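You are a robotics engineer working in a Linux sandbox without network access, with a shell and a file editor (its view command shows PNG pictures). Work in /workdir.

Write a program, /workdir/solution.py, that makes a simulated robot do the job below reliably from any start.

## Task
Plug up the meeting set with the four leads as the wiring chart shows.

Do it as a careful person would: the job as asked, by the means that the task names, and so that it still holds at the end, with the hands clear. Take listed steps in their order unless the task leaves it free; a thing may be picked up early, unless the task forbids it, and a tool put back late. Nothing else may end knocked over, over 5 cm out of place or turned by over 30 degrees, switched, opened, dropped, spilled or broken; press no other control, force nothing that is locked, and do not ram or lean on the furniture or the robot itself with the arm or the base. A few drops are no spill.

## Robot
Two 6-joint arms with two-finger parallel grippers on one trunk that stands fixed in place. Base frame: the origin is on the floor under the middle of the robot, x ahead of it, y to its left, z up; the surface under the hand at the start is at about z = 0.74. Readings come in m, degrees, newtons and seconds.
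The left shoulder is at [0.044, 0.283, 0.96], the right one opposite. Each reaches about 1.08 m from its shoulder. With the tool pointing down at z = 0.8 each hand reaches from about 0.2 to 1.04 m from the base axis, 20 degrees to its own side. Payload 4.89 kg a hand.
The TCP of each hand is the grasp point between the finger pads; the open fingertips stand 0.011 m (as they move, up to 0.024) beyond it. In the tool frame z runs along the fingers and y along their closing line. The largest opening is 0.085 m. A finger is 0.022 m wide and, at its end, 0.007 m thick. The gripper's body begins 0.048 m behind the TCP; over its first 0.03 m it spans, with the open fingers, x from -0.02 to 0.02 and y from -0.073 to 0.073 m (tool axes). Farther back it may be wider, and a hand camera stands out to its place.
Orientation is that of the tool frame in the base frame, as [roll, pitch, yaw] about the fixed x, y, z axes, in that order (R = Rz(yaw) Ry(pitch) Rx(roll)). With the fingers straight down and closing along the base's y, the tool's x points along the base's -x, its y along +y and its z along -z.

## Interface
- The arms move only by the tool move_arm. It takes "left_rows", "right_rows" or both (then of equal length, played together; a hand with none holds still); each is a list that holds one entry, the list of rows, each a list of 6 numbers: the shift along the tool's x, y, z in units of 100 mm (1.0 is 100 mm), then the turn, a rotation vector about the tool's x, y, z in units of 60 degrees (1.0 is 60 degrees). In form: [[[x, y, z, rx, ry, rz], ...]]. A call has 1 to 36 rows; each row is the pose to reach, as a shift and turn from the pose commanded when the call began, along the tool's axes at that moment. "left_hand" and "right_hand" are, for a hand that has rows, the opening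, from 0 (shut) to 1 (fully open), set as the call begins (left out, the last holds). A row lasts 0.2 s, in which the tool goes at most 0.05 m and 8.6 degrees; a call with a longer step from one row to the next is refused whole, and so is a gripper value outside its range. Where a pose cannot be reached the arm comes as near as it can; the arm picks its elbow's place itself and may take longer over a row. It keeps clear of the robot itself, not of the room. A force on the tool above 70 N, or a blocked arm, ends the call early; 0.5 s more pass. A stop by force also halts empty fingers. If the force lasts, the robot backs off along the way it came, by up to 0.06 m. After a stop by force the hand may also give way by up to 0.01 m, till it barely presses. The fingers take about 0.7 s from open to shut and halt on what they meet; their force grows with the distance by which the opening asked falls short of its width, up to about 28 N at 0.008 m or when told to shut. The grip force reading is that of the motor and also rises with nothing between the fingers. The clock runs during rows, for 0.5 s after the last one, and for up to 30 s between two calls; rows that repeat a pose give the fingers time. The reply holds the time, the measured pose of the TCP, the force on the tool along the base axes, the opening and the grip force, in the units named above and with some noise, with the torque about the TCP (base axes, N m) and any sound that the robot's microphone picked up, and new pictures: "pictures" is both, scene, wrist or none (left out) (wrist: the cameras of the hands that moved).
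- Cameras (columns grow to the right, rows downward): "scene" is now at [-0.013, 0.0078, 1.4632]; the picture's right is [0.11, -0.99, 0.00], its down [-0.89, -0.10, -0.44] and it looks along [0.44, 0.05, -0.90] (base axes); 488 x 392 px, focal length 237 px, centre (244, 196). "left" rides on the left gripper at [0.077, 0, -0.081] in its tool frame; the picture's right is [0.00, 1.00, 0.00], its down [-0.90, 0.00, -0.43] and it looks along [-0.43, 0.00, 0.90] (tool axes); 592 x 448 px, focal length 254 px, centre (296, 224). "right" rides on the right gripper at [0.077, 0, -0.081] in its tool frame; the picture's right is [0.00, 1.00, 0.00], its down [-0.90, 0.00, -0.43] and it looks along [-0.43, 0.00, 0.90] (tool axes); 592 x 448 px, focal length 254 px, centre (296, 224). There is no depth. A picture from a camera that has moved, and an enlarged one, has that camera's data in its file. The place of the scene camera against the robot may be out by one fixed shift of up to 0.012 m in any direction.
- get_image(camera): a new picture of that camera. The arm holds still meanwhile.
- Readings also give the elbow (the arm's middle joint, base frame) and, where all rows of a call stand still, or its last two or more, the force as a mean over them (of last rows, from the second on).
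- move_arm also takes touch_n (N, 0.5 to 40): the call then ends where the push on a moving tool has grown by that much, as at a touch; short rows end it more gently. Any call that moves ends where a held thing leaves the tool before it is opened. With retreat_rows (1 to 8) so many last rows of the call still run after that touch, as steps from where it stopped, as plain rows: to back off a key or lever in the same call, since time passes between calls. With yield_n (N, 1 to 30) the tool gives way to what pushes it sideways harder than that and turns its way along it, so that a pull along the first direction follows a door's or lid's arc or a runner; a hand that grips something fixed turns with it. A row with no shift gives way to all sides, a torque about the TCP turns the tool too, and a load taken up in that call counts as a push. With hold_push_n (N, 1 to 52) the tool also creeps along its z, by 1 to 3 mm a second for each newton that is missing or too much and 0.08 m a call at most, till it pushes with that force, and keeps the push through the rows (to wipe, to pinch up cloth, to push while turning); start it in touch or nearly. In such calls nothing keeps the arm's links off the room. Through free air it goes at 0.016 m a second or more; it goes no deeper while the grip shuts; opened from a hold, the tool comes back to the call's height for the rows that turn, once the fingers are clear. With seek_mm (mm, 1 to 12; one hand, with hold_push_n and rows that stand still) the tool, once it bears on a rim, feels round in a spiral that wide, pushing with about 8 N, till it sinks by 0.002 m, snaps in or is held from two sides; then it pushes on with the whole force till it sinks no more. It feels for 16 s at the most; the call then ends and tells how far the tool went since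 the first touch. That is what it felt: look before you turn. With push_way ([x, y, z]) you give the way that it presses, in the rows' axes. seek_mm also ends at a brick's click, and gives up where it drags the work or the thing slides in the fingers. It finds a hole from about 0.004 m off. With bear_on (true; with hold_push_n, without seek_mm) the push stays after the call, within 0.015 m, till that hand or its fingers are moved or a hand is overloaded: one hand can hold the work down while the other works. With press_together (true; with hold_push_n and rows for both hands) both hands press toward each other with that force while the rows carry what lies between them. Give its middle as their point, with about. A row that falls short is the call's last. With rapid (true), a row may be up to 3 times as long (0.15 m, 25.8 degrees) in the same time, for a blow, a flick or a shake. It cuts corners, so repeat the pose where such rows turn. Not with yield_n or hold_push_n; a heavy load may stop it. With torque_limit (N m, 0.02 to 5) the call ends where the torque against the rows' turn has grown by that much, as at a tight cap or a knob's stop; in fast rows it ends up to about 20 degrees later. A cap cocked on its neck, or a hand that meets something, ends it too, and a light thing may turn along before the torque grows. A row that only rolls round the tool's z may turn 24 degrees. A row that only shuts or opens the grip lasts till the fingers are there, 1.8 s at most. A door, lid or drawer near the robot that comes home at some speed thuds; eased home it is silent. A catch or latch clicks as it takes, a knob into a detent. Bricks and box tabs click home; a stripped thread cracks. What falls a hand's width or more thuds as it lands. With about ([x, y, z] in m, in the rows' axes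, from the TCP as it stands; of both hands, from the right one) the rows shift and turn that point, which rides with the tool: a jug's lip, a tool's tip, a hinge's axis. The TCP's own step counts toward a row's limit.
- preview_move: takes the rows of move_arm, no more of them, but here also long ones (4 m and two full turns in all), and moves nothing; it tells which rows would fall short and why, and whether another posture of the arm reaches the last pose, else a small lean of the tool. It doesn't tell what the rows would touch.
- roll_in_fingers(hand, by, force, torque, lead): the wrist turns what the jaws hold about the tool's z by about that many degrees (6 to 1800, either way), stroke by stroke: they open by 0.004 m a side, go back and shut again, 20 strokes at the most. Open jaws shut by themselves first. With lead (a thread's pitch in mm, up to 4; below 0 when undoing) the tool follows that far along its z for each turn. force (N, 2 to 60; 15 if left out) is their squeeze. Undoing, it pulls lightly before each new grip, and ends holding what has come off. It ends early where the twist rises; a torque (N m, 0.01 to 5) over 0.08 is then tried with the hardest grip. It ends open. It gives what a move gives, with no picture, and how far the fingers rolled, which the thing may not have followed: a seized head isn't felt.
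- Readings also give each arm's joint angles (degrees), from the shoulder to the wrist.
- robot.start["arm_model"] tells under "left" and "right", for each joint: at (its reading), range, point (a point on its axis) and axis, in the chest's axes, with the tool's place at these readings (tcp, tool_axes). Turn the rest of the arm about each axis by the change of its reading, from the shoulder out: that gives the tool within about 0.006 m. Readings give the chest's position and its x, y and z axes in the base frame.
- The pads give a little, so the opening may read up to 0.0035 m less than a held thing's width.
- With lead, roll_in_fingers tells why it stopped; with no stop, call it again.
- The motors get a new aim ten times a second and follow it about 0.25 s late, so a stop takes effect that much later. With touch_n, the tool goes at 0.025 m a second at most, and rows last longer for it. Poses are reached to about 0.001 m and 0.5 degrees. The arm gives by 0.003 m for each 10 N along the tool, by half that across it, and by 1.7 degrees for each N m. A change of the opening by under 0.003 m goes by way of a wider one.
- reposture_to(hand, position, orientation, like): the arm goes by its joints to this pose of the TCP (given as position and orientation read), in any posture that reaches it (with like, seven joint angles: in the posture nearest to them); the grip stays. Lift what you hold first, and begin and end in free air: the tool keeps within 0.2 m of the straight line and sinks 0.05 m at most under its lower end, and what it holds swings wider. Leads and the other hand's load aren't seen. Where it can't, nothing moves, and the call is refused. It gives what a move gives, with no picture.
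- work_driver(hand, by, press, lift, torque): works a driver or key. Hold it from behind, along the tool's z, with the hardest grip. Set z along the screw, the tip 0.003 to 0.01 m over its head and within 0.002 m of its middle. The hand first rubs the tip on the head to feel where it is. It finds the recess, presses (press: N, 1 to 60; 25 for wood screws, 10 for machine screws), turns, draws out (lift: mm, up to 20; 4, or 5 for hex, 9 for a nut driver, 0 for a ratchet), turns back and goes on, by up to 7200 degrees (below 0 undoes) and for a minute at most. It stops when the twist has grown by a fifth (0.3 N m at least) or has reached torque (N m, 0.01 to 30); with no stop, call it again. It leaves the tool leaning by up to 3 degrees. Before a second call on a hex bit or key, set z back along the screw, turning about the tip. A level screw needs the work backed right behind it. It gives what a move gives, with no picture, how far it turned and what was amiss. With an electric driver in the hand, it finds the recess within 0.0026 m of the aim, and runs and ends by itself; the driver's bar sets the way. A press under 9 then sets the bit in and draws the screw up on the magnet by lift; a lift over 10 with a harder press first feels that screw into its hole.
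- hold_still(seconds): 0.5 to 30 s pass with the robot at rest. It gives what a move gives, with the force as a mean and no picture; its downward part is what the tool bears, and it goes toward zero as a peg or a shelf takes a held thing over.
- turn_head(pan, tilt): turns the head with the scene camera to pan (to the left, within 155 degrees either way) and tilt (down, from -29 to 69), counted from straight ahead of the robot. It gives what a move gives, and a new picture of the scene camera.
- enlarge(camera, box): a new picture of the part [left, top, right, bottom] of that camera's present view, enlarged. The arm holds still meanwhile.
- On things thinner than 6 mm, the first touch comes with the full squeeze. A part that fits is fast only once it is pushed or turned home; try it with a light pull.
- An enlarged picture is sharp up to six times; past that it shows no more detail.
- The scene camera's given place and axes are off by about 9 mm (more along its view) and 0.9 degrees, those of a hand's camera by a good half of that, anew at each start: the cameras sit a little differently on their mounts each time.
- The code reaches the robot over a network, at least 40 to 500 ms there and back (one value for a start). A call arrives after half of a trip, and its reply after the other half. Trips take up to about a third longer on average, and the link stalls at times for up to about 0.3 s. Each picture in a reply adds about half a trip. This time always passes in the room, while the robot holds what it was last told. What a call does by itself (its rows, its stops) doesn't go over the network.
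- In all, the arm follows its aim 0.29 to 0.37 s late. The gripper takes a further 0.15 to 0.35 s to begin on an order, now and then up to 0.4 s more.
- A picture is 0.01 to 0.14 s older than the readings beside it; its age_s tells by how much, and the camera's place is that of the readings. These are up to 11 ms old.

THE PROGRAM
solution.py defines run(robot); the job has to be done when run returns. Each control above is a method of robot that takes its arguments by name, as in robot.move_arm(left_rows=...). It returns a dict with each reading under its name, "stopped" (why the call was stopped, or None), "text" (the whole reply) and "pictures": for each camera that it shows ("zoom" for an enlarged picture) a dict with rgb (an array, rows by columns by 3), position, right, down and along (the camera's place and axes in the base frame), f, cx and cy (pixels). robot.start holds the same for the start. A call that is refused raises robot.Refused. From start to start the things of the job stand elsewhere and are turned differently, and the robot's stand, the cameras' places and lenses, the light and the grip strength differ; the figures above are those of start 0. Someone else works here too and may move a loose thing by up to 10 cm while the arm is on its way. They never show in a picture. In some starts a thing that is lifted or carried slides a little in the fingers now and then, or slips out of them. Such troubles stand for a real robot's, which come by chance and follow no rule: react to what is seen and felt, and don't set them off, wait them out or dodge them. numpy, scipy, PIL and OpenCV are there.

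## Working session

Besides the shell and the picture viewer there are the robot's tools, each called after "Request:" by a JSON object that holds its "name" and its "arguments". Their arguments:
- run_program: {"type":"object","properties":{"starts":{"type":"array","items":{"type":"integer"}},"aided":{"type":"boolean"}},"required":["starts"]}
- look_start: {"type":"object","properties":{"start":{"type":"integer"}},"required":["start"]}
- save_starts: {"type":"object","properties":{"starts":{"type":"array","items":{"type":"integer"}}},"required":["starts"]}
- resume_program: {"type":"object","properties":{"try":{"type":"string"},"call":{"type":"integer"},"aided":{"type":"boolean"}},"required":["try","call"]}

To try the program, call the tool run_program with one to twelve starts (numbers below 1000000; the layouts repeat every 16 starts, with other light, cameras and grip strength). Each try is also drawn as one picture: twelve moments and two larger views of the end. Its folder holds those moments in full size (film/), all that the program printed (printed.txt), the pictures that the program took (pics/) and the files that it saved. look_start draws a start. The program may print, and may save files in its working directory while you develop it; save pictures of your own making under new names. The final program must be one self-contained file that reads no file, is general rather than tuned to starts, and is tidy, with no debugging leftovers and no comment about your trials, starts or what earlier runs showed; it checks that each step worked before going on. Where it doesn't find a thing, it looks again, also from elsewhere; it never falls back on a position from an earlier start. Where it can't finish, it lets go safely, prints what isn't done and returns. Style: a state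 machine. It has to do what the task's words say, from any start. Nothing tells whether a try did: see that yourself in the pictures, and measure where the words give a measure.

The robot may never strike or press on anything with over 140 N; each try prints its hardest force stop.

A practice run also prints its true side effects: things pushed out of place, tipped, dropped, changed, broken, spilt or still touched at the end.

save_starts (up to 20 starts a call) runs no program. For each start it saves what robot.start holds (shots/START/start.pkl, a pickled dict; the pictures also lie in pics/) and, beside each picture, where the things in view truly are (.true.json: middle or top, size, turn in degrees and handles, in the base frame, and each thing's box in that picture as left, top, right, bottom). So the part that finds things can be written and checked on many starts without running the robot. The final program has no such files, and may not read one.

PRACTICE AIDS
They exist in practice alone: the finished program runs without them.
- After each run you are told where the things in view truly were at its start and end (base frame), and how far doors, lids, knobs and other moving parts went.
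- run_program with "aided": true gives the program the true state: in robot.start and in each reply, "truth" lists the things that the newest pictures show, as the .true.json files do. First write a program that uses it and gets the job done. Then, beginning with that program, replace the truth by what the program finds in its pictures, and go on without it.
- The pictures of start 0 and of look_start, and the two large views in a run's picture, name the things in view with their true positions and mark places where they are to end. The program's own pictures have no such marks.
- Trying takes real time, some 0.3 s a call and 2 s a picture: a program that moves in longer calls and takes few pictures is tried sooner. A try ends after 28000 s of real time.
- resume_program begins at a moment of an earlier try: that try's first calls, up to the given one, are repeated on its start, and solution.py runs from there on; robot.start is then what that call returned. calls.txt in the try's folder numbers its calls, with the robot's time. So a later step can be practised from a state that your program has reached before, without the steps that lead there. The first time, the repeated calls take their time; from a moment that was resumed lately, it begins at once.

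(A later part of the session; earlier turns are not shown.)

```bash
cd /workdir && ls && wc -l src/*.py && cat build.sh && cat dev/brief.sh && cat dev/hook.py
```

```text
__pycache__
build.sh
dev
pics
runs
shots
solution.py
src
start0
  170 src/a_head.py
  139 src/b_rig.py
   99 src/c_set.py
  256 src/d_plugs.py
   33 src/e_chart.py
  384 src/f_plan.py
  382 src/g_job.py
 1463 total
#!/bin/bash
cd /workdir
cat src/*.py > solution.py
for f in "$@"; do cat dev/$f.py >> solution.py; done
python3 -m py_compile solution.py && wc -l solution.py
#!/bin/bash
for d in "$@"; do echo "== $d"; grep -E '^  plan|!!|MISS|  END|Traceback|Error|STOP|pop|thud' $d/log.txt | cut -c1-130 | uniq | head -70; done


# ======== development hook
import time as _time, traceback as _tb, pickle as _pk
np.set_printoptions(suppress=True, linewidth=200, precision=4)
_LOG = None
_J = {}
def log(*a):
    global _LOG
    if _LOG is None: _LOG = open('log.txt', 'w')
    print(*a, file=_LOG, flush=True)
_print0 = print
def print(*a, **k):
    if k or a[0].startswith(('All', 'Not')): _print0(*a, **k)
def _pl(p, row=None):
    if p is None: return 'None'
    row = row or _J['job'].row
    return '%s %s %s' % (p.colour, np.round(row.to_local(p.place) * 1000, 1), np.round(p.angles, 1))
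def _save(view, tag, draw=None):
    im = np.ascontiguousarray(view.rgb[:, :, ::-1])
    if draw: draw(im)
    cv2.imwrite('v%04d_%s.jpg' % (_J['job'].rig.robot.n, tag), im, [cv2.IMWRITE_JPEG_QUALITY, 88])
_fit0 = fit_plug
def fit_plug(view, guess, spread, *a, **k):
    p, sh = _fit0(view, guess, spread, *a, **k)
    c = (p.place - guess.place) @ guess.axes
    log('      fit %s share %.2f  change %s %s' % (_pl(p), sh, np.round(c * 1000, 1), np.round(Rotation.from_matrix(guess.axes.T @ p.axes).as_rotvec(degrees=True), 1)))
    def draw(im):
        for u, v in view.project(p.to_base(outline_of(p, view, k.get('held', False))[0]))[::2]: cv2.circle(im, (int(u), int(v)), 1, (255, 0, 255), -1)
        cv2.putText(im, '%d %s %.2f' % (_J['job'].rig.robot.n, _J['state'], sh), (4, 24), 0, 0.8, (0, 255, 255), 2)
    if _J['state'] != 'look_closely' or 0.2 < sh < 0.8: _save(view, _J['state'], draw)
    return p, sh
_ms0 = measure_socket
def measure_socket(view, row, near, *a, **k):
    r = _ms0(view, row, near, *a, **k)
    if _J['state'] == 'align': log('      socket', r and (np.round((r[0] - near) @ row.axes * 1000, 1), np.round(r[1] * 1000, 1)))
    return r
def _map_image(job):
    d = job.desk; tm = d.map
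    im = np.zeros(tm.points.shape[:2] + (3,), np.uint8); best = np.zeros(im.shape[:2])
    for v in tm.views:
        px = v.project(tm.points); m = v.margin(px)
        im[m > best] = v.sample(v.rgb, px)[m > best]; best = np.maximum(best, m)
    im = np.ascontiguousarray(im[::-1, ::-1, ::-1])
    def P(p):
        c = (d.row.to_local(p)[:2] - tm.low) / tm.STEP
        return int(im.shape[1] - 1 - c[1]), int(im.shape[0] - 1 - c[0])
    for e in d.ends:
        if e.plug: cv2.arrowedLine(im, P(e.plug.place), P(e.plug.along(0.035)), (255, 255, 255), 1)
    pl = job.plan
    if pl and pl.work is Work.SEAT and pl.end.colour in d.leads:
        st = d.leads[pl.end.colour]; nx = st[max(st, key=len) - {pl.end.socket}]
        for p in nx.cable: cv2.circle(im, P(p), 1, (255, 255, 255), -1)
        for k in nx.loose: cv2.circle(im, P(nx.plugs[k].place), 7, (255, 255, 255), 1)
    if pl:
        if pl.work is Work.FREE:
            e = pl.end
            for p in tm.cable_from(e.partner or e.plug): cv2.circle(im, P(p), 1, (255, 0, 255), -1)
            cv2.arrowedLine(im, P(pl.grip.place), P(pl.path[-1].place), (255, 0, 255), 2, tipLength=0.1)
        else: cv2.arrowedLine(im, P(pl.end.plug.place), P(pl.goal.place), (255, 0, 255), 2, tipLength=0.1)
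    cv2.putText(im, '%d %s %s' % (job.rig.robot.n, pl.work.name if pl else '-', pl.hand[0] if pl else ''), (4, im.shape[0] - 10), 0, 1.0, (0, 255, 255), 2)
    cv2.imwrite('map%04d.jpg' % job.rig.robot.n, im, [cv2.IMWRITE_JPEG_QUALITY, 88])
class _Spy:
    def __init__(self, robot):
        self.r = robot; self.n = 0; self.t = 0; self.truth = robot.start.get('truth')
    def __getattr__(self, name):
        f = getattr(self.r, name)
        if not callable(f) or name == 'Refused': return f
        def g(**k):
            rep = f(**k); self.n += 1; self.t = rep.get('t', self.t)
            if name == 'move_arm':
                s = '    #%d t%.1f' % (self.n, self.t)
                for h in HANDS:
                    if h + '_rows' in k:
                        P = np.array(rep[h + '_position']); row = _J['job'].rows.get(h) or _J['job'].row
                        s += ' %s n%d %s %s F%s w%.1f g%.0f' % (h[0], len(k[h + '_rows'][0]), np.round((row.to_local(P) if row else P) * 1000, 1), rep[h + '_orientation'], np.round(rep.get(h + '_mean force', rep[h + '_ft_force']), 1), rep[h + '_gripper_width'] * 1000, rep[h + '_finger_force'])
                s += ' ' + ' '.join('%s=%.2f' % (a, b) for a, b in k.items() if not a.endswith('_rows') and a != 'pictures')
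                for l in rep['text'].splitlines():
                    if l.startswith('heard') or 'reach' in l or 'seek' in l or 'felt' in l: s += ' | ' + l[:200]
                if rep['stopped']: s += ' | ' + ('touch' if 'as was asked' in rep['stopped'] else 'STOP ' + rep['stopped'][:130])
                log(s)
            elif name == 'preview_move':
                log('    #%d preview %s' % (self.n, rep['text'][:160].replace('\n', ' ') if 'fall short' in rep['text'] else 'ok'))
            else:
                log('    #%d %s %s' % (self.n, name, k.get('camera', '')), *[l for l in rep['text'].splitlines() if l.startswith('heard')])
            if rep.get('truth') and name == 'enlarge' and _J['job'].plan:
                j = _J['job']
                for x in rep['truth']:
                    if x['name'] == j.plan.end.colour + ' plug':
                        log('      truth', np.round(j.row.to_local(x['centre']) * 1000), 'yaw', wrap(x['yaw'] + 90), 'tilt', x['tilt'], x['foot_top_z'])
            return rep
        return g
def _wrap(name):
    f = getattr(Job, name)
    def g(self):
        _J['state'] = name
        t = _time.process_time(); log('%s (t=%.0f)' % (name.upper(), self.rig.robot.t))
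        if name == 'choose':
            log('  seated', sorted(self.desk.seated))
            for e in self.desk.ends: log('  end', e.socket, _pl(e.plug))
            log('  costs', {k: round(float(v), 1) for k, v in self.desk.order_costs().items()}, 'taking', {e.socket: round(self.desk.taking_cost(e), 1) for e in self.desk.ends if e.plug})
            d = self.desk; _pk.dump(([(v.picture, self.rig.fault[c]) for v, c in zip(d.map.views, HANDS if self.looked_closely else ('scene', 'scene'))], (d.row.origin, d.row.yaw), d.wiring, d.seated, d.setbacks, dict(d.moves)), open('desk%04d.pkl' % self.rig.robot.n, 'wb'))
        try: r = f(self)
        except Trouble as e:
            log('  !! ', name, e)
            if name == 'choose': _map_image(self)
            raise
        if name == 'choose':
            p = self.plan
            if p: log('  plan #%d' % self.rig.robot.n, p.work.name, p.end.socket, _pl(p.end.plug), p.hand, p.lean, 'yaw %.0f' % p.grip.yaw)
            _map_image(self)
        if name == 'push' and r is State.RELEASE:
            pl = self.held_plug(); h = plug_at(self.socket_row, self.plan.end.socket, pl.colour)
            log('  HOME', self.plan.end.socket, pl.colour, 'misses', self.plan.misses, np.round((pl.along(0.02) - h.along(0.02)) * 1000, 1))
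        if name == 'push' and r is State.ALIGN: log('  MISS', self.plan.end.socket)
        if name == 'calibrate':
            for h in self.rows: log('  ', h, self.rows[h], self.rig.fault[h])
        if name == 'finish': log('  END', self.desk and sorted(self.desk.seated), 'rounds', self.rounds, 'troubles', self.troubles, 'calls', self.rig.robot.n, 't %.0f' % self.rig.robot.t)
        if _time.process_time() - t > 4: log('  cpu %.1f' % (_time.process_time() - t))
        return r
    setattr(Job, name, g)
for _s in State: _wrap(_s.name.lower())
def run(robot):
    job = _J['job'] = Job(_Spy(robot))
    try: job.run()
    except Exception: log(_tb.format_exc()); raise
```

```bash
cd /workdir && cat src/a_head.py src/b_rig.py src/c_set.py
```

```text
"""Plug up the meeting set: four leads, eight sockets, as the wiring chart shows.

Lengths are in metres and angles in degrees unless a name says otherwise.
"""
import itertools
from collections import Counter
from contextlib import suppress
from dataclasses import dataclass, replace
from enum import Enum, auto
from functools import cache

import cv2
import numpy as np
from scipy import ndimage
from scipy.optimize import least_squares
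from scipy.spatial.transform import Rotation

# ---------------------------------------------------------------- the robot

HANDS = ("left", "right")
SIDE = {"left": 1.0, "right": -1.0}
UP = np.array([0.0, 0.0, 1.0])
FULL_OPENING = 0.085
FINGER_REACH = 0.0245          # from the TCP to the ends of nearly shut fingers
FINGER_HALF_WIDTH = 0.011
WRIST_BEHIND = 0.242           # from the TCP back to the middle of the wrist
CAMERA_ON_TOOL = np.array([0.077, 0.0, -0.081])
CAMERA_AXES_ON_TOOL = np.array([[0.0, -0.9027, -0.4303], [1.0, 0.0, 0.0], [0.0, -0.4303, 0.9027]])
NOMINAL_TABLE = 0.74

# ---------------------------------------------------------------- the meeting set

SOCKET_HEIGHT = 0.032          # above the table
# Along the row of devices from the middle of the hub, from left to right.
SOCKET_PLACES = np.array([0.275, 0.170, 0.072, 0.024, -0.024, -0.072, -0.155, -0.267])
SOCKET_NAMES = ("network box", "speaker", "hub port 1", "hub port 2", "hub port 3", "hub port 4",
                "camera", "screen")
COLOURS = ("blue", "yellow", "red", "green")


class Trouble(Exception):
    """A step did not work."""


# ---------------------------------------------------------------- geometry

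def turn(axis, degrees):
    return Rotation.from_euler(axis, degrees, degrees=True).as_matrix()


def wrap(degrees):
    return (degrees + 180.0) % 360.0 - 180.0


def heading(degrees):
    return np.array([np.cos(np.radians(degrees)), np.sin(np.radians(degrees)), 0.0 * degrees])


TOOL_DOWN = np.diag([-1.0, 1.0, -1.0])


@dataclass(frozen=True)
class Pose:
    """A pose of the tool. At yaw 0 its camera is on the robot's side and looks ahead; a lean
    takes the wrist back toward that side; a roll tips the closing line out of the level."""
    place: np.ndarray
    yaw: float = 0.0
    lean: float = 0.0
    roll: float = 0.0

    @property
    def axes(self):
        return turn("z", self.yaw) @ turn("x", self.roll) @ turn("y", -self.lean) @ TOOL_DOWN

    @property
    def angles(self):
        return np.array([self.yaw, self.lean, self.roll])

    def shifted(self, by):
        return replace(self, place=self.place + by)

    def at_height(self, z):
        return replace(self, place=np.array([self.place[0], self.place[1], z]))

    def steps_to(self, other, stride, swing):
        """Even steps, no longer than these, that end at another pose."""
        shift, twist = other.place - self.place, other.angles - self.angles
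        count = int(np.ceil(max(1.0, np.linalg.norm(shift) / stride, np.abs(twist).sum() / swing)))
        return [Pose(self.place + shift * k / count, *(self.angles + twist * k / count)) for k in range(1, count + 1)]

    @staticmethod
    def from_axes(place, axes, near_yaw):
        yaw, roll, pitch = Rotation.from_matrix(axes @ TOOL_DOWN).as_euler("ZXY", degrees=True)
        return Pose(np.array(place, float), near_yaw + wrap(yaw - near_yaw), -pitch, roll)


class View:
    """A picture with its camera. `fault` is the camera's error in its own axes: shift (3),
    turn in radians (3) and share of the focal length."""

    def __init__(self, picture, fault=np.zeros(7)):
        self.picture = picture
        self.rgb = np.asarray(picture["rgb"])
        left, _, right = np.linalg.svd(np.stack([picture[k] for k in ("right", "down", "along")], 1))
        axes = left @ right
        self.place = np.asarray(picture["position"]) + axes @ fault[:3]
        self.axes = axes @ Rotation.from_rotvec(fault[3:6]).as_matrix()
        self.focal = picture["f"] * (1.0 + fault[6])
        self.centre = np.array([picture["cx"], picture["cy"]], float)
        self.size = np.array(self.rgb.shape[1::-1])

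    def project(self, points):
        local = (np.asarray(points) - self.place) @ self.axes
        return self.centre + self.focal * local[..., :2] / np.maximum(local[..., 2:], 1e-4)

    def ray(self, pixels):
        flat = (np.asarray(pixels, float) - self.centre) / self.focal
        return np.concatenate([flat, np.ones_like(flat[..., :1])], -1) @ self.axes.T

    def on_level(self, pixels, z):
        ray = self.ray(pixels)
        return self.place + ray * (z - self.place[2]) / ray[..., 2:]

    def margin(self, pixels):
        """How far these pixels lie inside the picture."""
        return np.minimum(pixels, self.size - pixels).min(-1)

    def sample(self, image, pixels):
        """The values of an image of this view at a two-dimensional array of pixel places."""
        grid = np.clip(pixels - 0.5, -1e4, 1e4).astype(np.float32)
        return cv2.remap(image, grid[..., 0], grid[..., 1], cv2.INTER_LINEAR, borderMode=cv2.BORDER_REPLICATE)

    def box_round(self, points):
        """The box, of the picture's own shape, to enlarge so that it holds these points."""
        pixels = self.project(points).reshape(-1, 2)
        low, high = pixels.min(0), pixels.max(0)
        half = self.size / 2 * np.clip(((high - low) / self.size).max(), 1 / 6, 1.0)
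        middle = np.clip((low + high) / 2, half, self.size - half)
        return [float(v) for v in (*(middle - half), *(middle + half))]


def box_corners(low, high):
    return np.array(list(itertools.product(*zip(low, high))), float)


@dataclass(frozen=True)
class Row:
    """The frame of the devices: the origin is on the hub's face amid its sockets, x runs into
    the faces and y to the left."""
    origin: np.ndarray
    yaw: float

    @property
    def axes(self):
        return turn("z", self.yaw)

    @property
    def table(self):
        return self.origin[2] - SOCKET_HEIGHT

    def to_base(self, local):
        return self.origin + np.asarray(local, float) @ self.axes.T

    def to_local(self, points):
        return (np.asarray(points) - self.origin) @ self.axes

    def sockets(self):
        return self.to_base(np.outer(SOCKET_PLACES, [0.0, 1.0, 0.0]))


# ---------------------------------------------------------------- arms and cameras

class Rig:
    """The robot's controls, in poses of the base frame."""

    def __init__(self, robot):
        self.robot = robot
        self.reading = robot.start
        self.yaw = dict.fromkeys(HANDS, 0.0)
        self.fault = {camera: np.zeros(7) for camera in (*HANDS, "scene")}
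        self.latest = dict(robot.start["pictures"])
        self.sounds = []

    def call(self, control, **arguments):
        try:
            reply = getattr(self.robot, control)(**arguments)
        except self.robot.Refused as refusal:
            raise Trouble(f"{control} was refused: {refusal}") from refusal
        self.latest.update(reply.get("pictures") or {})
        self.sounds += [line for line in reply["text"].splitlines() if line.startswith("heard")]
        return reply

    def heard(self, sound):
        """Whether this sound has come since it was last asked about."""
        before = len(self.sounds)
        self.sounds = [line for line in self.sounds if sound not in line]
        return len(self.sounds) < before

    def pose(self, hand):
        axes = Rotation.from_euler("xyz", self.reading[hand + "_orientation"], degrees=True).as_matrix()
        return Pose.from_axes(self.reading[hand + "_position"], axes, self.yaw[hand])

    def opening(self, hand):
        return self.reading[hand + "_gripper_width"]

    def stretch(self, hand, pose):
        """The level way from an arm's upright first axis to its wrist."""
        axis = self.robot.start["arm_model"][hand]["point"][0]
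        return (pose.place - WRIST_BEHIND * pose.axes[:, 2] - axis) * [1.0, 1.0, 0.0]

    def steps(self, hand, start, poses, stride, swing):
        """Short steps through the poses that keep the wrist away from the arm's own axis."""
        steps = [start]
        for goal in poses:
            start = steps[-1]
            least = min(0.33, *(np.linalg.norm(self.stretch(hand, end)) for end in (start, goal)))
            for step in start.steps_to(goal, 0.95 * stride, swing):
                way = self.stretch(hand, step)
                steps += steps[-1].steps_to(step.shifted(way * max(0.0, least / np.linalg.norm(way) - 1.0)), stride, swing + 0.1)
        return steps[1:]

    def rows(self, hand, poses):
        start = self.pose(hand)
        shifts = [start.axes.T @ (pose.place - start.place) * 10.0 for pose in poses]
        twists = [Rotation.from_matrix(start.axes.T @ pose.axes).as_rotvec(degrees=True) / 60.0 for pose in poses]
        return [np.hstack([shifts, twists]).tolist()]

    def move(self, paths, stride=0.04, rest=1, opening=None, look=False, touch=None):
        """Lead each hand in `paths` through its poses. Tells whether a touch ended the move."""
        steps = {hand: self.steps(hand, self.pose(hand), poses, stride, 8.0) for hand, poses in paths.items()}
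        count = max(map(len, steps.values())) + rest
        steps = {hand: poses + poses[-1:] * (count - len(poses)) for hand, poses in steps.items()}
        wide_turn = any(np.ptp([pose.yaw for pose in poses]) > 150.0 for poses in steps.values())
        for part in np.array_split(np.arange(count), np.ceil(count / (20 if wide_turn else 32))):
            parts = {hand: self.pose(hand).steps_to(poses[part[0]], 0.048, 8.5) + poses[part[0] + 1:part[-1] + 1]
                     for hand, poses in steps.items()}
            longest = max(map(len, parts.values()))
            arguments = {hand + "_rows": self.rows(hand, poses + poses[-1:] * (longest - len(poses)))
                         for hand, poses in parts.items()}
            if opening is not None:
                arguments.update({hand + "_hand": opening / FULL_OPENING for hand in paths})
            if look and part[-1] == count - 1:
                arguments["pictures"] = "wrist"
            if touch:
                arguments["touch_n"] = touch
            self.reading = self.call("move_arm", **arguments)
            for hand, poses in parts.items():
                self.yaw[hand] = poses[len(poses) // 2].yaw
                self.yaw[hand] = self.pose(hand).yaw
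            stopped = self.reading["stopped"]
            if stopped and touch and "as was asked" in stopped:
                return True
            if stopped or "out of reach" in self.reading["text"]:
                raise Trouble(stopped or "the arm fell short")
        return False

    def go(self, hand, *poses, **options):
        return self.move({hand: list(poses)}, **options)

    def settle(self, hand, pose):
        """Go to a pose and take out what the arm stays short of it."""
        for _ in range(3):
            self.go(hand, pose, stride=0.01)
            if np.linalg.norm(self.pose(hand).place - pose.place) < 0.0009:
                return

    def set_fingers(self, hand, opening):
        """Open or shut the fingers, and wait till they stand. Gives the opening."""
        for _ in range(3):
            self.go(hand, self.pose(hand), opening=opening, rest=3)
            if abs(self.opening(hand) - opening) < 0.002 or self.reading[hand + "_finger_force"] > 10.0:
                break
        return self.opening(hand)

    def reaches(self, hand, poses):
        if not all(0.30 < np.linalg.norm(self.stretch(hand, pose)) < 0.87 for pose in poses):
            return False
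        steps = self.steps(hand, self.pose(hand), poses, 0.12, 45.0)
        try:
            return "fall short" not in self.call("preview_move", **{hand + "_rows": self.rows(hand, steps)})["text"]
        except Trouble:
            return False

    def reposture(self, hand, pose):
        """Go by the joints, to a posture like the one at the start."""
        self.reading = self.call("reposture_to", hand=hand, position=pose.place.tolist(),
                                 orientation=Rotation.from_matrix(pose.axes).as_euler("xyz", degrees=True).tolist(),
                                 like=list(self.robot.start[hand + "_joint angles"]))
        self.yaw[hand] = pose.yaw

    def turn_head(self, pan, tilt):
        self.reading = self.call("turn_head", pan=pan, tilt=tilt)

    def view(self, camera):
        """The picture that the last looking move or head turn brought."""
        return View(self.latest[camera], self.fault[camera])

    def enlarge(self, camera, points):
        """An enlarged picture of these points of the base frame."""
        picture = self.latest[camera]
        if camera in HANDS:
            pose = self.pose(camera)
            right, down, along = (pose.axes @ CAMERA_AXES_ON_TOOL).T
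            picture = {**picture, "right": right, "down": down, "along": along,
                       "position": pose.place + pose.axes @ CAMERA_ON_TOOL}
        box = View(picture, self.fault[camera]).box_round(points)
        return View(self.call("enlarge", camera=camera, box=box)["pictures"]["zoom"], self.fault[camera])


# ---------------------------------------------------------------- seeing the devices

def level_grid(low, high, z, step):
    """Points of a level plane; the array's rows run along x and its columns along y."""
    x, y = np.meshgrid(np.arange(low[0], high[0], step), np.arange(low[1], high[1], step), indexing="ij")
    return np.stack([x, y, np.full_like(x, z)], -1)


def grey_of(view):
    return view.rgb.astype(np.float32).mean(2)


def find_row(view, low, high, height, yaws):
    """The row of devices whose hub lies between `low` and `high`, found by the pattern of
    its eight dark sockets, or None."""
    step, spare = 0.001, np.array([0.10, 0.31])
    corner = np.asarray(low) - spare
    best, best_score = None, 0.0
    for z in height + np.array([-0.012, -0.006, 0.0, 0.006, 0.012]):
        grid = level_grid(corner, np.asarray(high) + spare, z, step)
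        pixels = view.project(grid)
        level = cv2.blur(view.sample(grey_of(view), pixels), (5, 2))
        flanks = [np.roll(level, shift, (0, 1)) for shift in ((0, 13), (0, -13), (11, 0), (11, 8), (11, -8))]
        around = np.min(flanks, 0)
        middle = np.maximum(np.roll(level, 2, 1), np.roll(level, -2, 1))
        dash = np.clip((around - middle) / (around + 15.0), 0.0, 0.4) * (view.margin(pixels) > 0)
        dash = cv2.blur(cv2.dilate(dash.astype(np.float32), np.ones((4, 5), np.uint8)), (3, 3))
        edge, count = np.round(spare / step).astype(int), np.round((np.asarray(high) - low) / step).astype(int)
        for yaw in yaws:
            starts = edge + np.round(np.outer(SOCKET_PLACES, heading(yaw + 90.0)[:2]) / step).astype(int)
            each = np.stack([dash[i:i + count[0], j:j + count[1]] for i, j in starts])
            score = np.sqrt(each).mean(0)
            i, j = np.unravel_index(score.argmax(), score.shape)
            if score[i, j] > best_score and np.sum(each[:, i, j] > 0.08) >= 7:
                best_score = score[i, j]
                best = Row(view.on_level(pixels[edge[0] + i, edge[1] + j], height), float(yaw))
    return best if best_score > 0.38 else None


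def measure_socket(view, row, near, half_width=0.021, half_height=0.014):
    """The middle of the dark opening near a point of the devices' faces and its width and
    height, or None."""
    step = 0.00025
    y, z = np.meshgrid(np.arange(-half_width, half_width, step), np.arange(-half_height, half_height, step))
    patch = near + np.stack([np.zeros_like(y), y, z], -1) @ row.axes.T
    pixels = view.project(patch)
    sight = row.axes.T @ (near - view.place)
    if sight[0] < 0.4 * np.linalg.norm(sight) or view.margin(view.project(near)) < 12:
        return None
    face = cv2.GaussianBlur(view.sample(grey_of(view), pixels), (0, 0), 1.0)
    light = cv2.morphologyEx(face, cv2.MORPH_CLOSE, np.ones((45, 75), np.uint8))
    shade = face / (light + 1.0)
    darkest = np.percentile(shade, 2.5)
    if darkest > 0.7:
        return None
    count, labels, stats, _ = cv2.connectedComponentsWithStats((shade < (darkest + 0.92) / 2).astype(np.uint8))
    found = []
    for label in range(1, count):
        left, top, wide, high, area = stats[label]
        inside = left > 0 and top > 0 and left + wide < y.shape[1] and top + high < y.shape[0]
        if inside and 0.0095 < wide * step < 0.019 and 0.0035 < high * step < 0.012 and area > 0.72 * wide * high:
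            blob = labels == label
            found.append((patch[blob].mean(0), np.sqrt(12.0) * np.array([y[blob].std(), z[blob].std()])))
    return min(found, key=lambda item: np.linalg.norm(item[0] - near), default=None)


FAULT_SPREAD = np.array([0.006, 0.006, 0.006, 0.012, 0.012, 0.012, 0.01])


def calibrate(pictures, row):
    """A hand camera's error and the row's true frame, from pictures of the sockets taken from
    several sides. Gives None if the pictures do not agree on them."""
    fault = np.zeros(7)
    for sweep in range(3):
        sightings = []
        for picture in pictures:
            view = View(picture, fault)
            found = {k: measure_socket(view, row, place) for k, place in enumerate(row.sockets())}
            found = {k: item[0] for k, item in found.items() if item}
            if len(found) >= 2:
                sightings.append((picture, list(found), view.project(list(found.values()))))
        if len(sightings) < 4:
            return None

        def misses(values):
            sockets = Row(values[7:10], values[10]).sockets()
            errors = [(View(picture, values[:7]).project(sockets[ks]) - pixels).ravel() / 0.25
                      for picture, ks, pixels in sightings]
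            return np.concatenate([*errors, values[:7] / FAULT_SPREAD])

        fit = least_squares(misses, [*fault, *row.origin, row.yaw], loss="soft_l1" if sweep == 0 else "cauchy",
                            x_scale=[*FAULT_SPREAD, 0.005, 0.005, 0.005, 1.0])
        fault, row = fit.x[:7], Row(fit.x[7:10], float(fit.x[10]))
    agreeing = np.abs(fit.fun[:-7]) < 2.5
    if agreeing.sum() < 44 or agreeing.mean() < 0.8:
        return None
    return fault, row
```

```bash
cd /workdir && cat src/d_plugs.py src/e_chart.py
```

```text
# ---------------------------------------------------------------- seeing the leads

BODY_LENGTH = 0.030
BODY_ROUNDING = 0.002
BOOT_LENGTH = 0.010
BOOT_RADII = (0.00425, 0.00305)
TAIL = BODY_LENGTH / 2 + BOOT_LENGTH     # from the middle of the body to the bare cable
CABLE_RADIUS = 0.0024
CABLE_LENGTH = 0.33
# Width and height of a plug's coloured body, and the length of its metal tip.
PLUG_SIZES = {"blue": (0.015, 0.013, 0.013), "yellow": (0.017, 0.011, 0.009),
              "red": (0.017, 0.011, 0.009), "green": (0.021, 0.012, 0.009)}


@dataclass(frozen=True)
class Plug:
    """A plug: the middle of its body, and its axes (to the tip, across the broad side, up)."""
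    colour: str
    place: np.ndarray
    axes: np.ndarray

    @property
    def half(self):
        return np.array([BODY_LENGTH, *PLUG_SIZES[self.colour][:2]]) / 2

    @property
    def width(self):
        return PLUG_SIZES[self.colour][0]

    @property
    def nose(self):
        """From the middle of the body to the end of the tip."""
        return BODY_LENGTH / 2 + PLUG_SIZES[self.colour][2]

    @property
    def angles(self):
        """Heading, dip of the tip, and roll."""
        yaw, dip, roll = Rotation.from_matrix(self.axes).as_euler("ZYX", degrees=True)
        return np.array([yaw, dip, wrap(2 * roll) / 2])

    def to_base(self, local):
        return self.place + np.asarray(local, float) @ self.axes.T

    def along(self, distance):
        return self.place + distance * self.axes[:, 0]

    def changed(self, by):
        """Shifted and turned (in radians) in its own axes."""
        return Plug(self.colour, self.to_base(by[:3]), self.axes @ Rotation.from_rotvec(by[3:]).as_matrix())

    def carried(self, start, end):
        """Where it is once the tool that holds it has gone from one pose to another."""
        swing = end.axes @ start.axes.T
        return Plug(self.colour, end.place + swing @ (self.place - start.place), swing @ self.axes)

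    def surroundings(self, reach):
        return self.place + box_corners(-np.full(3, reach), np.full(3, reach))


def tint_of(view, colour):
    """How much each pixel has a lead's colour: about 1 on the lead and 0 on grey things."""
    rgb = cv2.GaussianBlur(view.rgb.astype(np.float32), (0, 0), 0.7)
    pale = rgb.min(2)
    r, g, b = np.moveaxis(rgb / (np.median(rgb[pale >= np.percentile(pale, 70)], 0) + 1.0), 2, 0)
    excess = {"blue": np.minimum(b - g, b - r) / 0.42,
              "yellow": (np.minimum(r, g) - b - 0.7 * np.maximum(g - r, 0) - 0.09) / 0.46,
              "red": np.minimum(r - g, r - b) / 0.54,
              "green": np.minimum(g - r, 1.4 * (g - b)) / 0.48}[colour]
    return np.clip(excess / (np.maximum(np.maximum(r, g), b) + 0.1), 0.0, 1.0).astype(np.float32)


def distance_to_segment(points, start, end):
    span = end - start
    share = np.clip((points - start) @ span / max(span @ span, 1e-12), 0.0, 1.0)
    return np.linalg.norm(points - start - share[..., None] * span, axis=-1)


def rings(*pairs):
    """Points on circles about a plug's axis, each given by its place along it and its radius."""
    angles = np.linspace(0.0, 2 * np.pi, 24, endpoint=False)
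    return np.array([[x, radius * np.cos(a), radius * np.sin(a)] for x, radius in pairs for a in angles])


BALL = rings(*((np.sin(a), np.cos(a)) for a in np.radians(np.arange(-90, 91, 22.5))))


def rim_of(plug, view, points):
    """The outline in a view of a convex part of a plug, in the plug's axes: points along it,
    their outward directions, and a test for points that the part hides or backs."""
    hull = points[cv2.convexHull(view.project(plug.to_base(points)).astype(np.float32), returnPoints=False)[:, 0]]
    eye = (view.place - plug.place) @ plug.axes
    spans = np.roll(hull, -1, 0) - hull
    normals = np.cross(hull - eye, spans)
    lengths = np.linalg.norm(normals, axis=1) + 1e-15
    normals *= (np.sign(normals @ (eye - points.mean(0))) / lengths)[:, None]
    way = np.concatenate([[0.0], np.cumsum(lengths)]) / np.linalg.norm(eye)
    side, share = np.divmod(np.interp(np.arange(0.0003, way[-1], 0.0006), way, np.arange(len(way))), 1.0)
    side = side.astype(int)
    return (hull[side] + share[:, None] * spans[side], normals[side],
            lambda others: np.all((others - eye) @ normals.T < 0.0003, axis=1))


def outline_of(plug, view, held):
    """Points of a plug's body and boot, in its own axes, that make its outline in a view, and
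    for each the picture's step for a metre outward. Held, its sides do not count."""
    rear = -BODY_LENGTH / 2
    corners = box_corners(BODY_ROUNDING - plug.half, plug.half - BODY_ROUNDING)
    body, body_out, in_body = rim_of(plug, view, (corners[:, None] + BODY_ROUNDING * BALL).reshape(-1, 3))
    boot, boot_out, in_boot = rim_of(plug, view, rings((rear, BOOT_RADII[0]), (rear - BOOT_LENGTH, BOOT_RADII[1])))
    *_, in_cable = rim_of(plug, view, rings((rear - BOOT_LENGTH, CABLE_RADIUS), (rear - 0.03, 0.004)))
    on_body = ~in_boot(body) & ~in_cable(body) & ~(held & (np.abs(body[:, 0]) < 0.0128))
    on_boot = ~in_body(boot) & ~in_cable(boot)
    points = np.concatenate([body[on_body], boot[on_boot]])
    outward = np.concatenate([body_out[on_body], boot_out[on_boot]])
    return points, (view.project(plug.to_base(points + 0.001 * outward)) - view.project(plug.to_base(points))) / 0.001


def edges_of(plug, view, tint, reach, held):
    """The outline's points at which the colour ends within `reach`, their outward steps, the
    pixels where it ends, and the number of points tried."""
    points, steps = outline_of(plug, view, held)
    pixels = view.project(plug.to_base(points))
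    offsets = np.linspace(-reach, reach, 41)
    profiles = view.sample(tint, pixels[:, None] + offsets[:, None] * steps[:, None])
    level = np.maximum(0.5 * (profiles.max(1) + profiles.min(1)), 0.25)
    falls = (profiles[:, :-1] >= level[:, None]) & (profiles[:, 1:] < level[:, None])
    nearest = np.where(falls, np.abs(offsets[:-1]), np.inf).argmin(1)
    each = np.arange(len(points))
    found = falls[each, nearest] & (np.ptp(profiles, axis=1) > 0.3) & (view.margin(pixels) > 3)
    inner, outer = profiles[each, nearest], profiles[each, nearest + 1]
    offset = offsets[nearest] + (offsets[1] - offsets[0]) * (inner - level) / np.maximum(inner - outer, 1e-6)
    return points[found], steps[found], (pixels + offset[:, None] * steps)[found], len(points)


def fit_plug(view, guess, spread, turns=((0.0, 0.0),), held=False):
    """The pose at which a plug's outline lies best on its colour's edge, and the share of the
    outline that does. `spread` tells how far it may be from the guess: three shifts and three
    turns in its own axes. The search starts from each roll and dip in `turns`."""
    spread = np.concatenate([spread[:3], np.radians(spread[3:])])
    tint = tint_of(view, guess.colour)

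    def gaps(plug, points, steps, pixels, _):
        return np.sum((view.project(plug.to_base(points)) - pixels) * steps, 1) / np.sum(steps ** 2, 1)

    def misses(change, edges, scale):
        off = gaps(guess.changed(change), *edges) / scale
        return np.concatenate([np.sign(off) * np.sqrt(np.log1p(off ** 2)), change / spread])

    def fitted(change):
        for reach in (0.006, 0.004, 0.003, 0.002, 0.0012, 0.0012):
            edges = edges_of(guess.changed(change), view, tint, reach, held)
            change = least_squares(misses, change, x_scale=spread, max_nfev=6, args=(edges, reach / 5)).x
        plug = guess.changed(change)
        return plug, np.exp(-(gaps(plug, *edges) / 0.0005) ** 2).sum() / edges[3]

    best = guess, 0.0
    for roll, dip in turns:
        if best[1] < 0.96:
            best = max(best, fitted(np.radians([0.0, 0.0, 0.0, roll, dip, 0.0])), key=lambda result: result[1])
    return best


def lying(colour, place, yaw, row):
    """A plug that lies flat on the table under a point."""
    return Plug(colour, np.array([*place[:2], row.table + PLUG_SIZES[colour][1] / 2]), turn("z", yaw))


def level_points(along, across):
    return np.array(list(itertools.product(along, across, [0.0])))


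class TableMap:
    """The leads' colours on the table before the devices, seen from above in the row's frame."""
    STEP = 0.001
    LINK = 0.008

    def __init__(self, views, row, low=(-0.36, -0.42), high=(0.02, 0.42)):
        self.views, self.row, self.low = views, row, np.array(low)
        self.level = row.table + 0.006
        self.points = row.to_base(level_grid(low, high, self.level - row.origin[2], self.STEP))
        self.tints = {colour: np.zeros(self.points.shape[:2], np.float32) for colour in COLOURS}
        best = np.zeros(self.points.shape[:2])
        for view in views:
            pixels = view.project(self.points)
            margin = view.margin(pixels)
            for colour, tint in self.tints.items():
                tint[margin > best] = view.sample(tint_of(view, colour), pixels)[margin > best]
            best = np.maximum(best, margin)

    def at(self, image, points):
        cells = (self.row.to_local(points)[..., :2] - self.low) / self.STEP
        return ndimage.map_coordinates(image, np.moveaxis(cells, -1, 0), order=1, mode="constant")

    def shows_at(self, point):
        """Where the map shows a point that is above the table."""
        view = max(self.views, key=lambda view: view.margin(view.project(point)))
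        return view.on_level(view.project(point), self.level)

    def cover(self, points, but=None):
        """The share of these points that leads lie on, but for the lead of one colour."""
        tints = [self.at(tint, points) for colour, tint in self.tints.items() if colour != but]
        return float(np.mean(np.max(tints, 0) > 0.45))

    def plugs(self, colour, besides):
        """What looks like a plug of this colour, the likeliest first, besides the known ones."""
        known = [self.shows_at(plug.place) for plug in besides if plug.colour == colour]
        tint = self.tints[colour]
        width = PLUG_SIZES[colour][0]
        thick = cv2.distanceTransform((tint > 0.45).astype(np.uint8), cv2.DIST_L2, 5) * self.STEP
        labels, count = ndimage.label(thick > 0.0046)
        broad = cv2.dilate((thick > 0.017).astype(np.uint8), np.ones((61, 61), np.uint8)) > 0
        body = level_points(np.linspace(-0.013, 0.013, 7), np.linspace(0.002 - width / 2, width / 2 - 0.002, 4))
        boot = level_points(np.linspace(-0.028, -0.020, 4), [-0.001, 0.001])
        beside = level_points(np.linspace(-0.012, 0.012, 5), [-0.005 - width / 2, 0.005 + width / 2])
        shoulders = level_points([-0.021, -0.024], [-0.008, 0.008])
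        ahead = level_points([0.020, 0.023, 0.026], [-0.005, 0.0, 0.005])
        yaws = np.arange(0.0, 360.0, 7.5)
        turns = np.array([turn("z", yaw) for yaw in yaws])
        found = []
        for label in range(1, count + 1):
            core = (labels == label) & ~broad
            if core.sum() < 12:
                continue
            middles = self.points[core][::max(2, core.sum() // 100)]
            body_tint, boot_tint, *bare = (
                self.at(tint, middles[:, None, None] + np.einsum("yij,pj->ypi", turns, part)).mean(-1)
                for part in (body, boot, beside, shoulders, ahead))
            score = body_tint + 0.4 * boot_tint - np.tensordot([0.6, 0.3, 0.5], bare, 1)
            for _ in range(2):
                i, k = np.unravel_index(score.argmax(), score.shape)
                if score[i, k] > 0.62 and all(np.linalg.norm(middles[i] - place) > 0.018 for place in known):
                    found.append((score[i, k], lying(colour, middles[i], yaws[k], self.row)))
                ends = middles[i] + np.outer([-0.025, 0.015], turns[k][:, 0])
                score[distance_to_segment(middles, *ends) < 0.011] = 0.0
        return [plug for _, plug in sorted(found, key=lambda item: -item[0])]

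    def cable_from(self, plug):
        """Points a link apart along the cable that leaves a plug, as far as it is long."""
        others = np.max([tint for colour, tint in self.tints.items() if colour != plug.colour], 0)
        gain = np.maximum(cv2.GaussianBlur(self.tints[plug.colour], (0, 0), 1.5), 0.2 * others)
        bends = np.radians(np.arange(-27.0, 28.0, 9.0))
        paths = self.shows_at(plug.along(-TAIL))[None, None]
        ways, scores = np.radians([plug.angles[0] + 180.0]), np.zeros(1)
        for _ in range(int(CABLE_LENGTH / self.LINK)):
            ways = (ways[:, None] + bends).ravel()
            links = self.LINK * np.stack([np.cos(ways), np.sin(ways), 0.0 * ways], 1)
            paths = np.repeat(paths, len(bends), 0)
            ends = paths[:, -1] + links
            scores = (scores[:, None] - 1.2 * bends ** 2).ravel() + self.at(gain, ends) + self.at(gain, ends - links / 2)
            order = np.argsort(-scores)
            cells = np.round(np.column_stack([ends[order, :2] / 0.002, ways[order] / 0.15]))
            keep = order[np.sort(np.unique(cells, axis=0, return_index=True)[1])[:400]]
            paths, ways, scores = np.concatenate([paths[keep], ends[keep, None]], 1), ways[keep], scores[keep]
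        return paths[0]


# ---------------------------------------------------------------- reading the chart

def read_chart(view, row):
    """The lead's colour for each socket, or None. The chart draws the devices in the order in
    which they stand, so a line across its eight upright strokes meets the colours in turn."""
    pixels = np.stack(np.meshgrid(np.arange(view.size[0]), np.arange(view.size[1])), -1) + 0.5
    beyond_row = row.to_local(view.on_level(pixels, row.table))[..., 0] > 0.08
    strokes = np.stack([cv2.morphologyEx(tint_of(view, colour), cv2.MORPH_TOPHAT, np.ones((1, 21), np.uint8))
                        for colour in COLOURS]) * beyond_row
    colour_at = np.where(strokes.max(0) > 0.3, strokes.argmax(0) + 1, 0).astype(np.uint8)
    pale = view.rgb.min(2)
    paper = pale > 0.6 * np.percentile(pale, 90)
    columns = np.arange(view.size[0])
    votes = Counter()
    for slope, level in itertools.product(np.arange(-0.3, 0.31, 0.05), range(0, view.size[1], 2)):
        rows = np.clip(np.round(level + slope * (columns - view.size[0] / 2)).astype(int), 0, view.size[1] - 1)
        line = colour_at[rows, columns]
        starts = np.flatnonzero((line[1:] != line[:-1]) & (line[1:] > 0)) + 1
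        for first in range(len(starts) - 7):
            met = starts[first:first + 8]
            twice_each = np.all(np.bincount(line[met], minlength=5)[1:] == 2)
            evenly = np.diff(met).max() < 3.5 * np.diff(met).min()
            if twice_each and evenly and paper[rows, columns][met[0]:met[-1]].mean() > 0.6:
                votes[tuple(COLOURS[k - 1] for k in line[met])] += 1
    if not votes:
        return None
    wiring, count = votes.most_common(1)[0]
    if count < 10 or count < 0.7 * sum(votes.values()):
        return None
    upright = view.axes[:, 0] @ row.axes[:, 1] < 0.0
    return wiring if upright else wiring[::-1]
```

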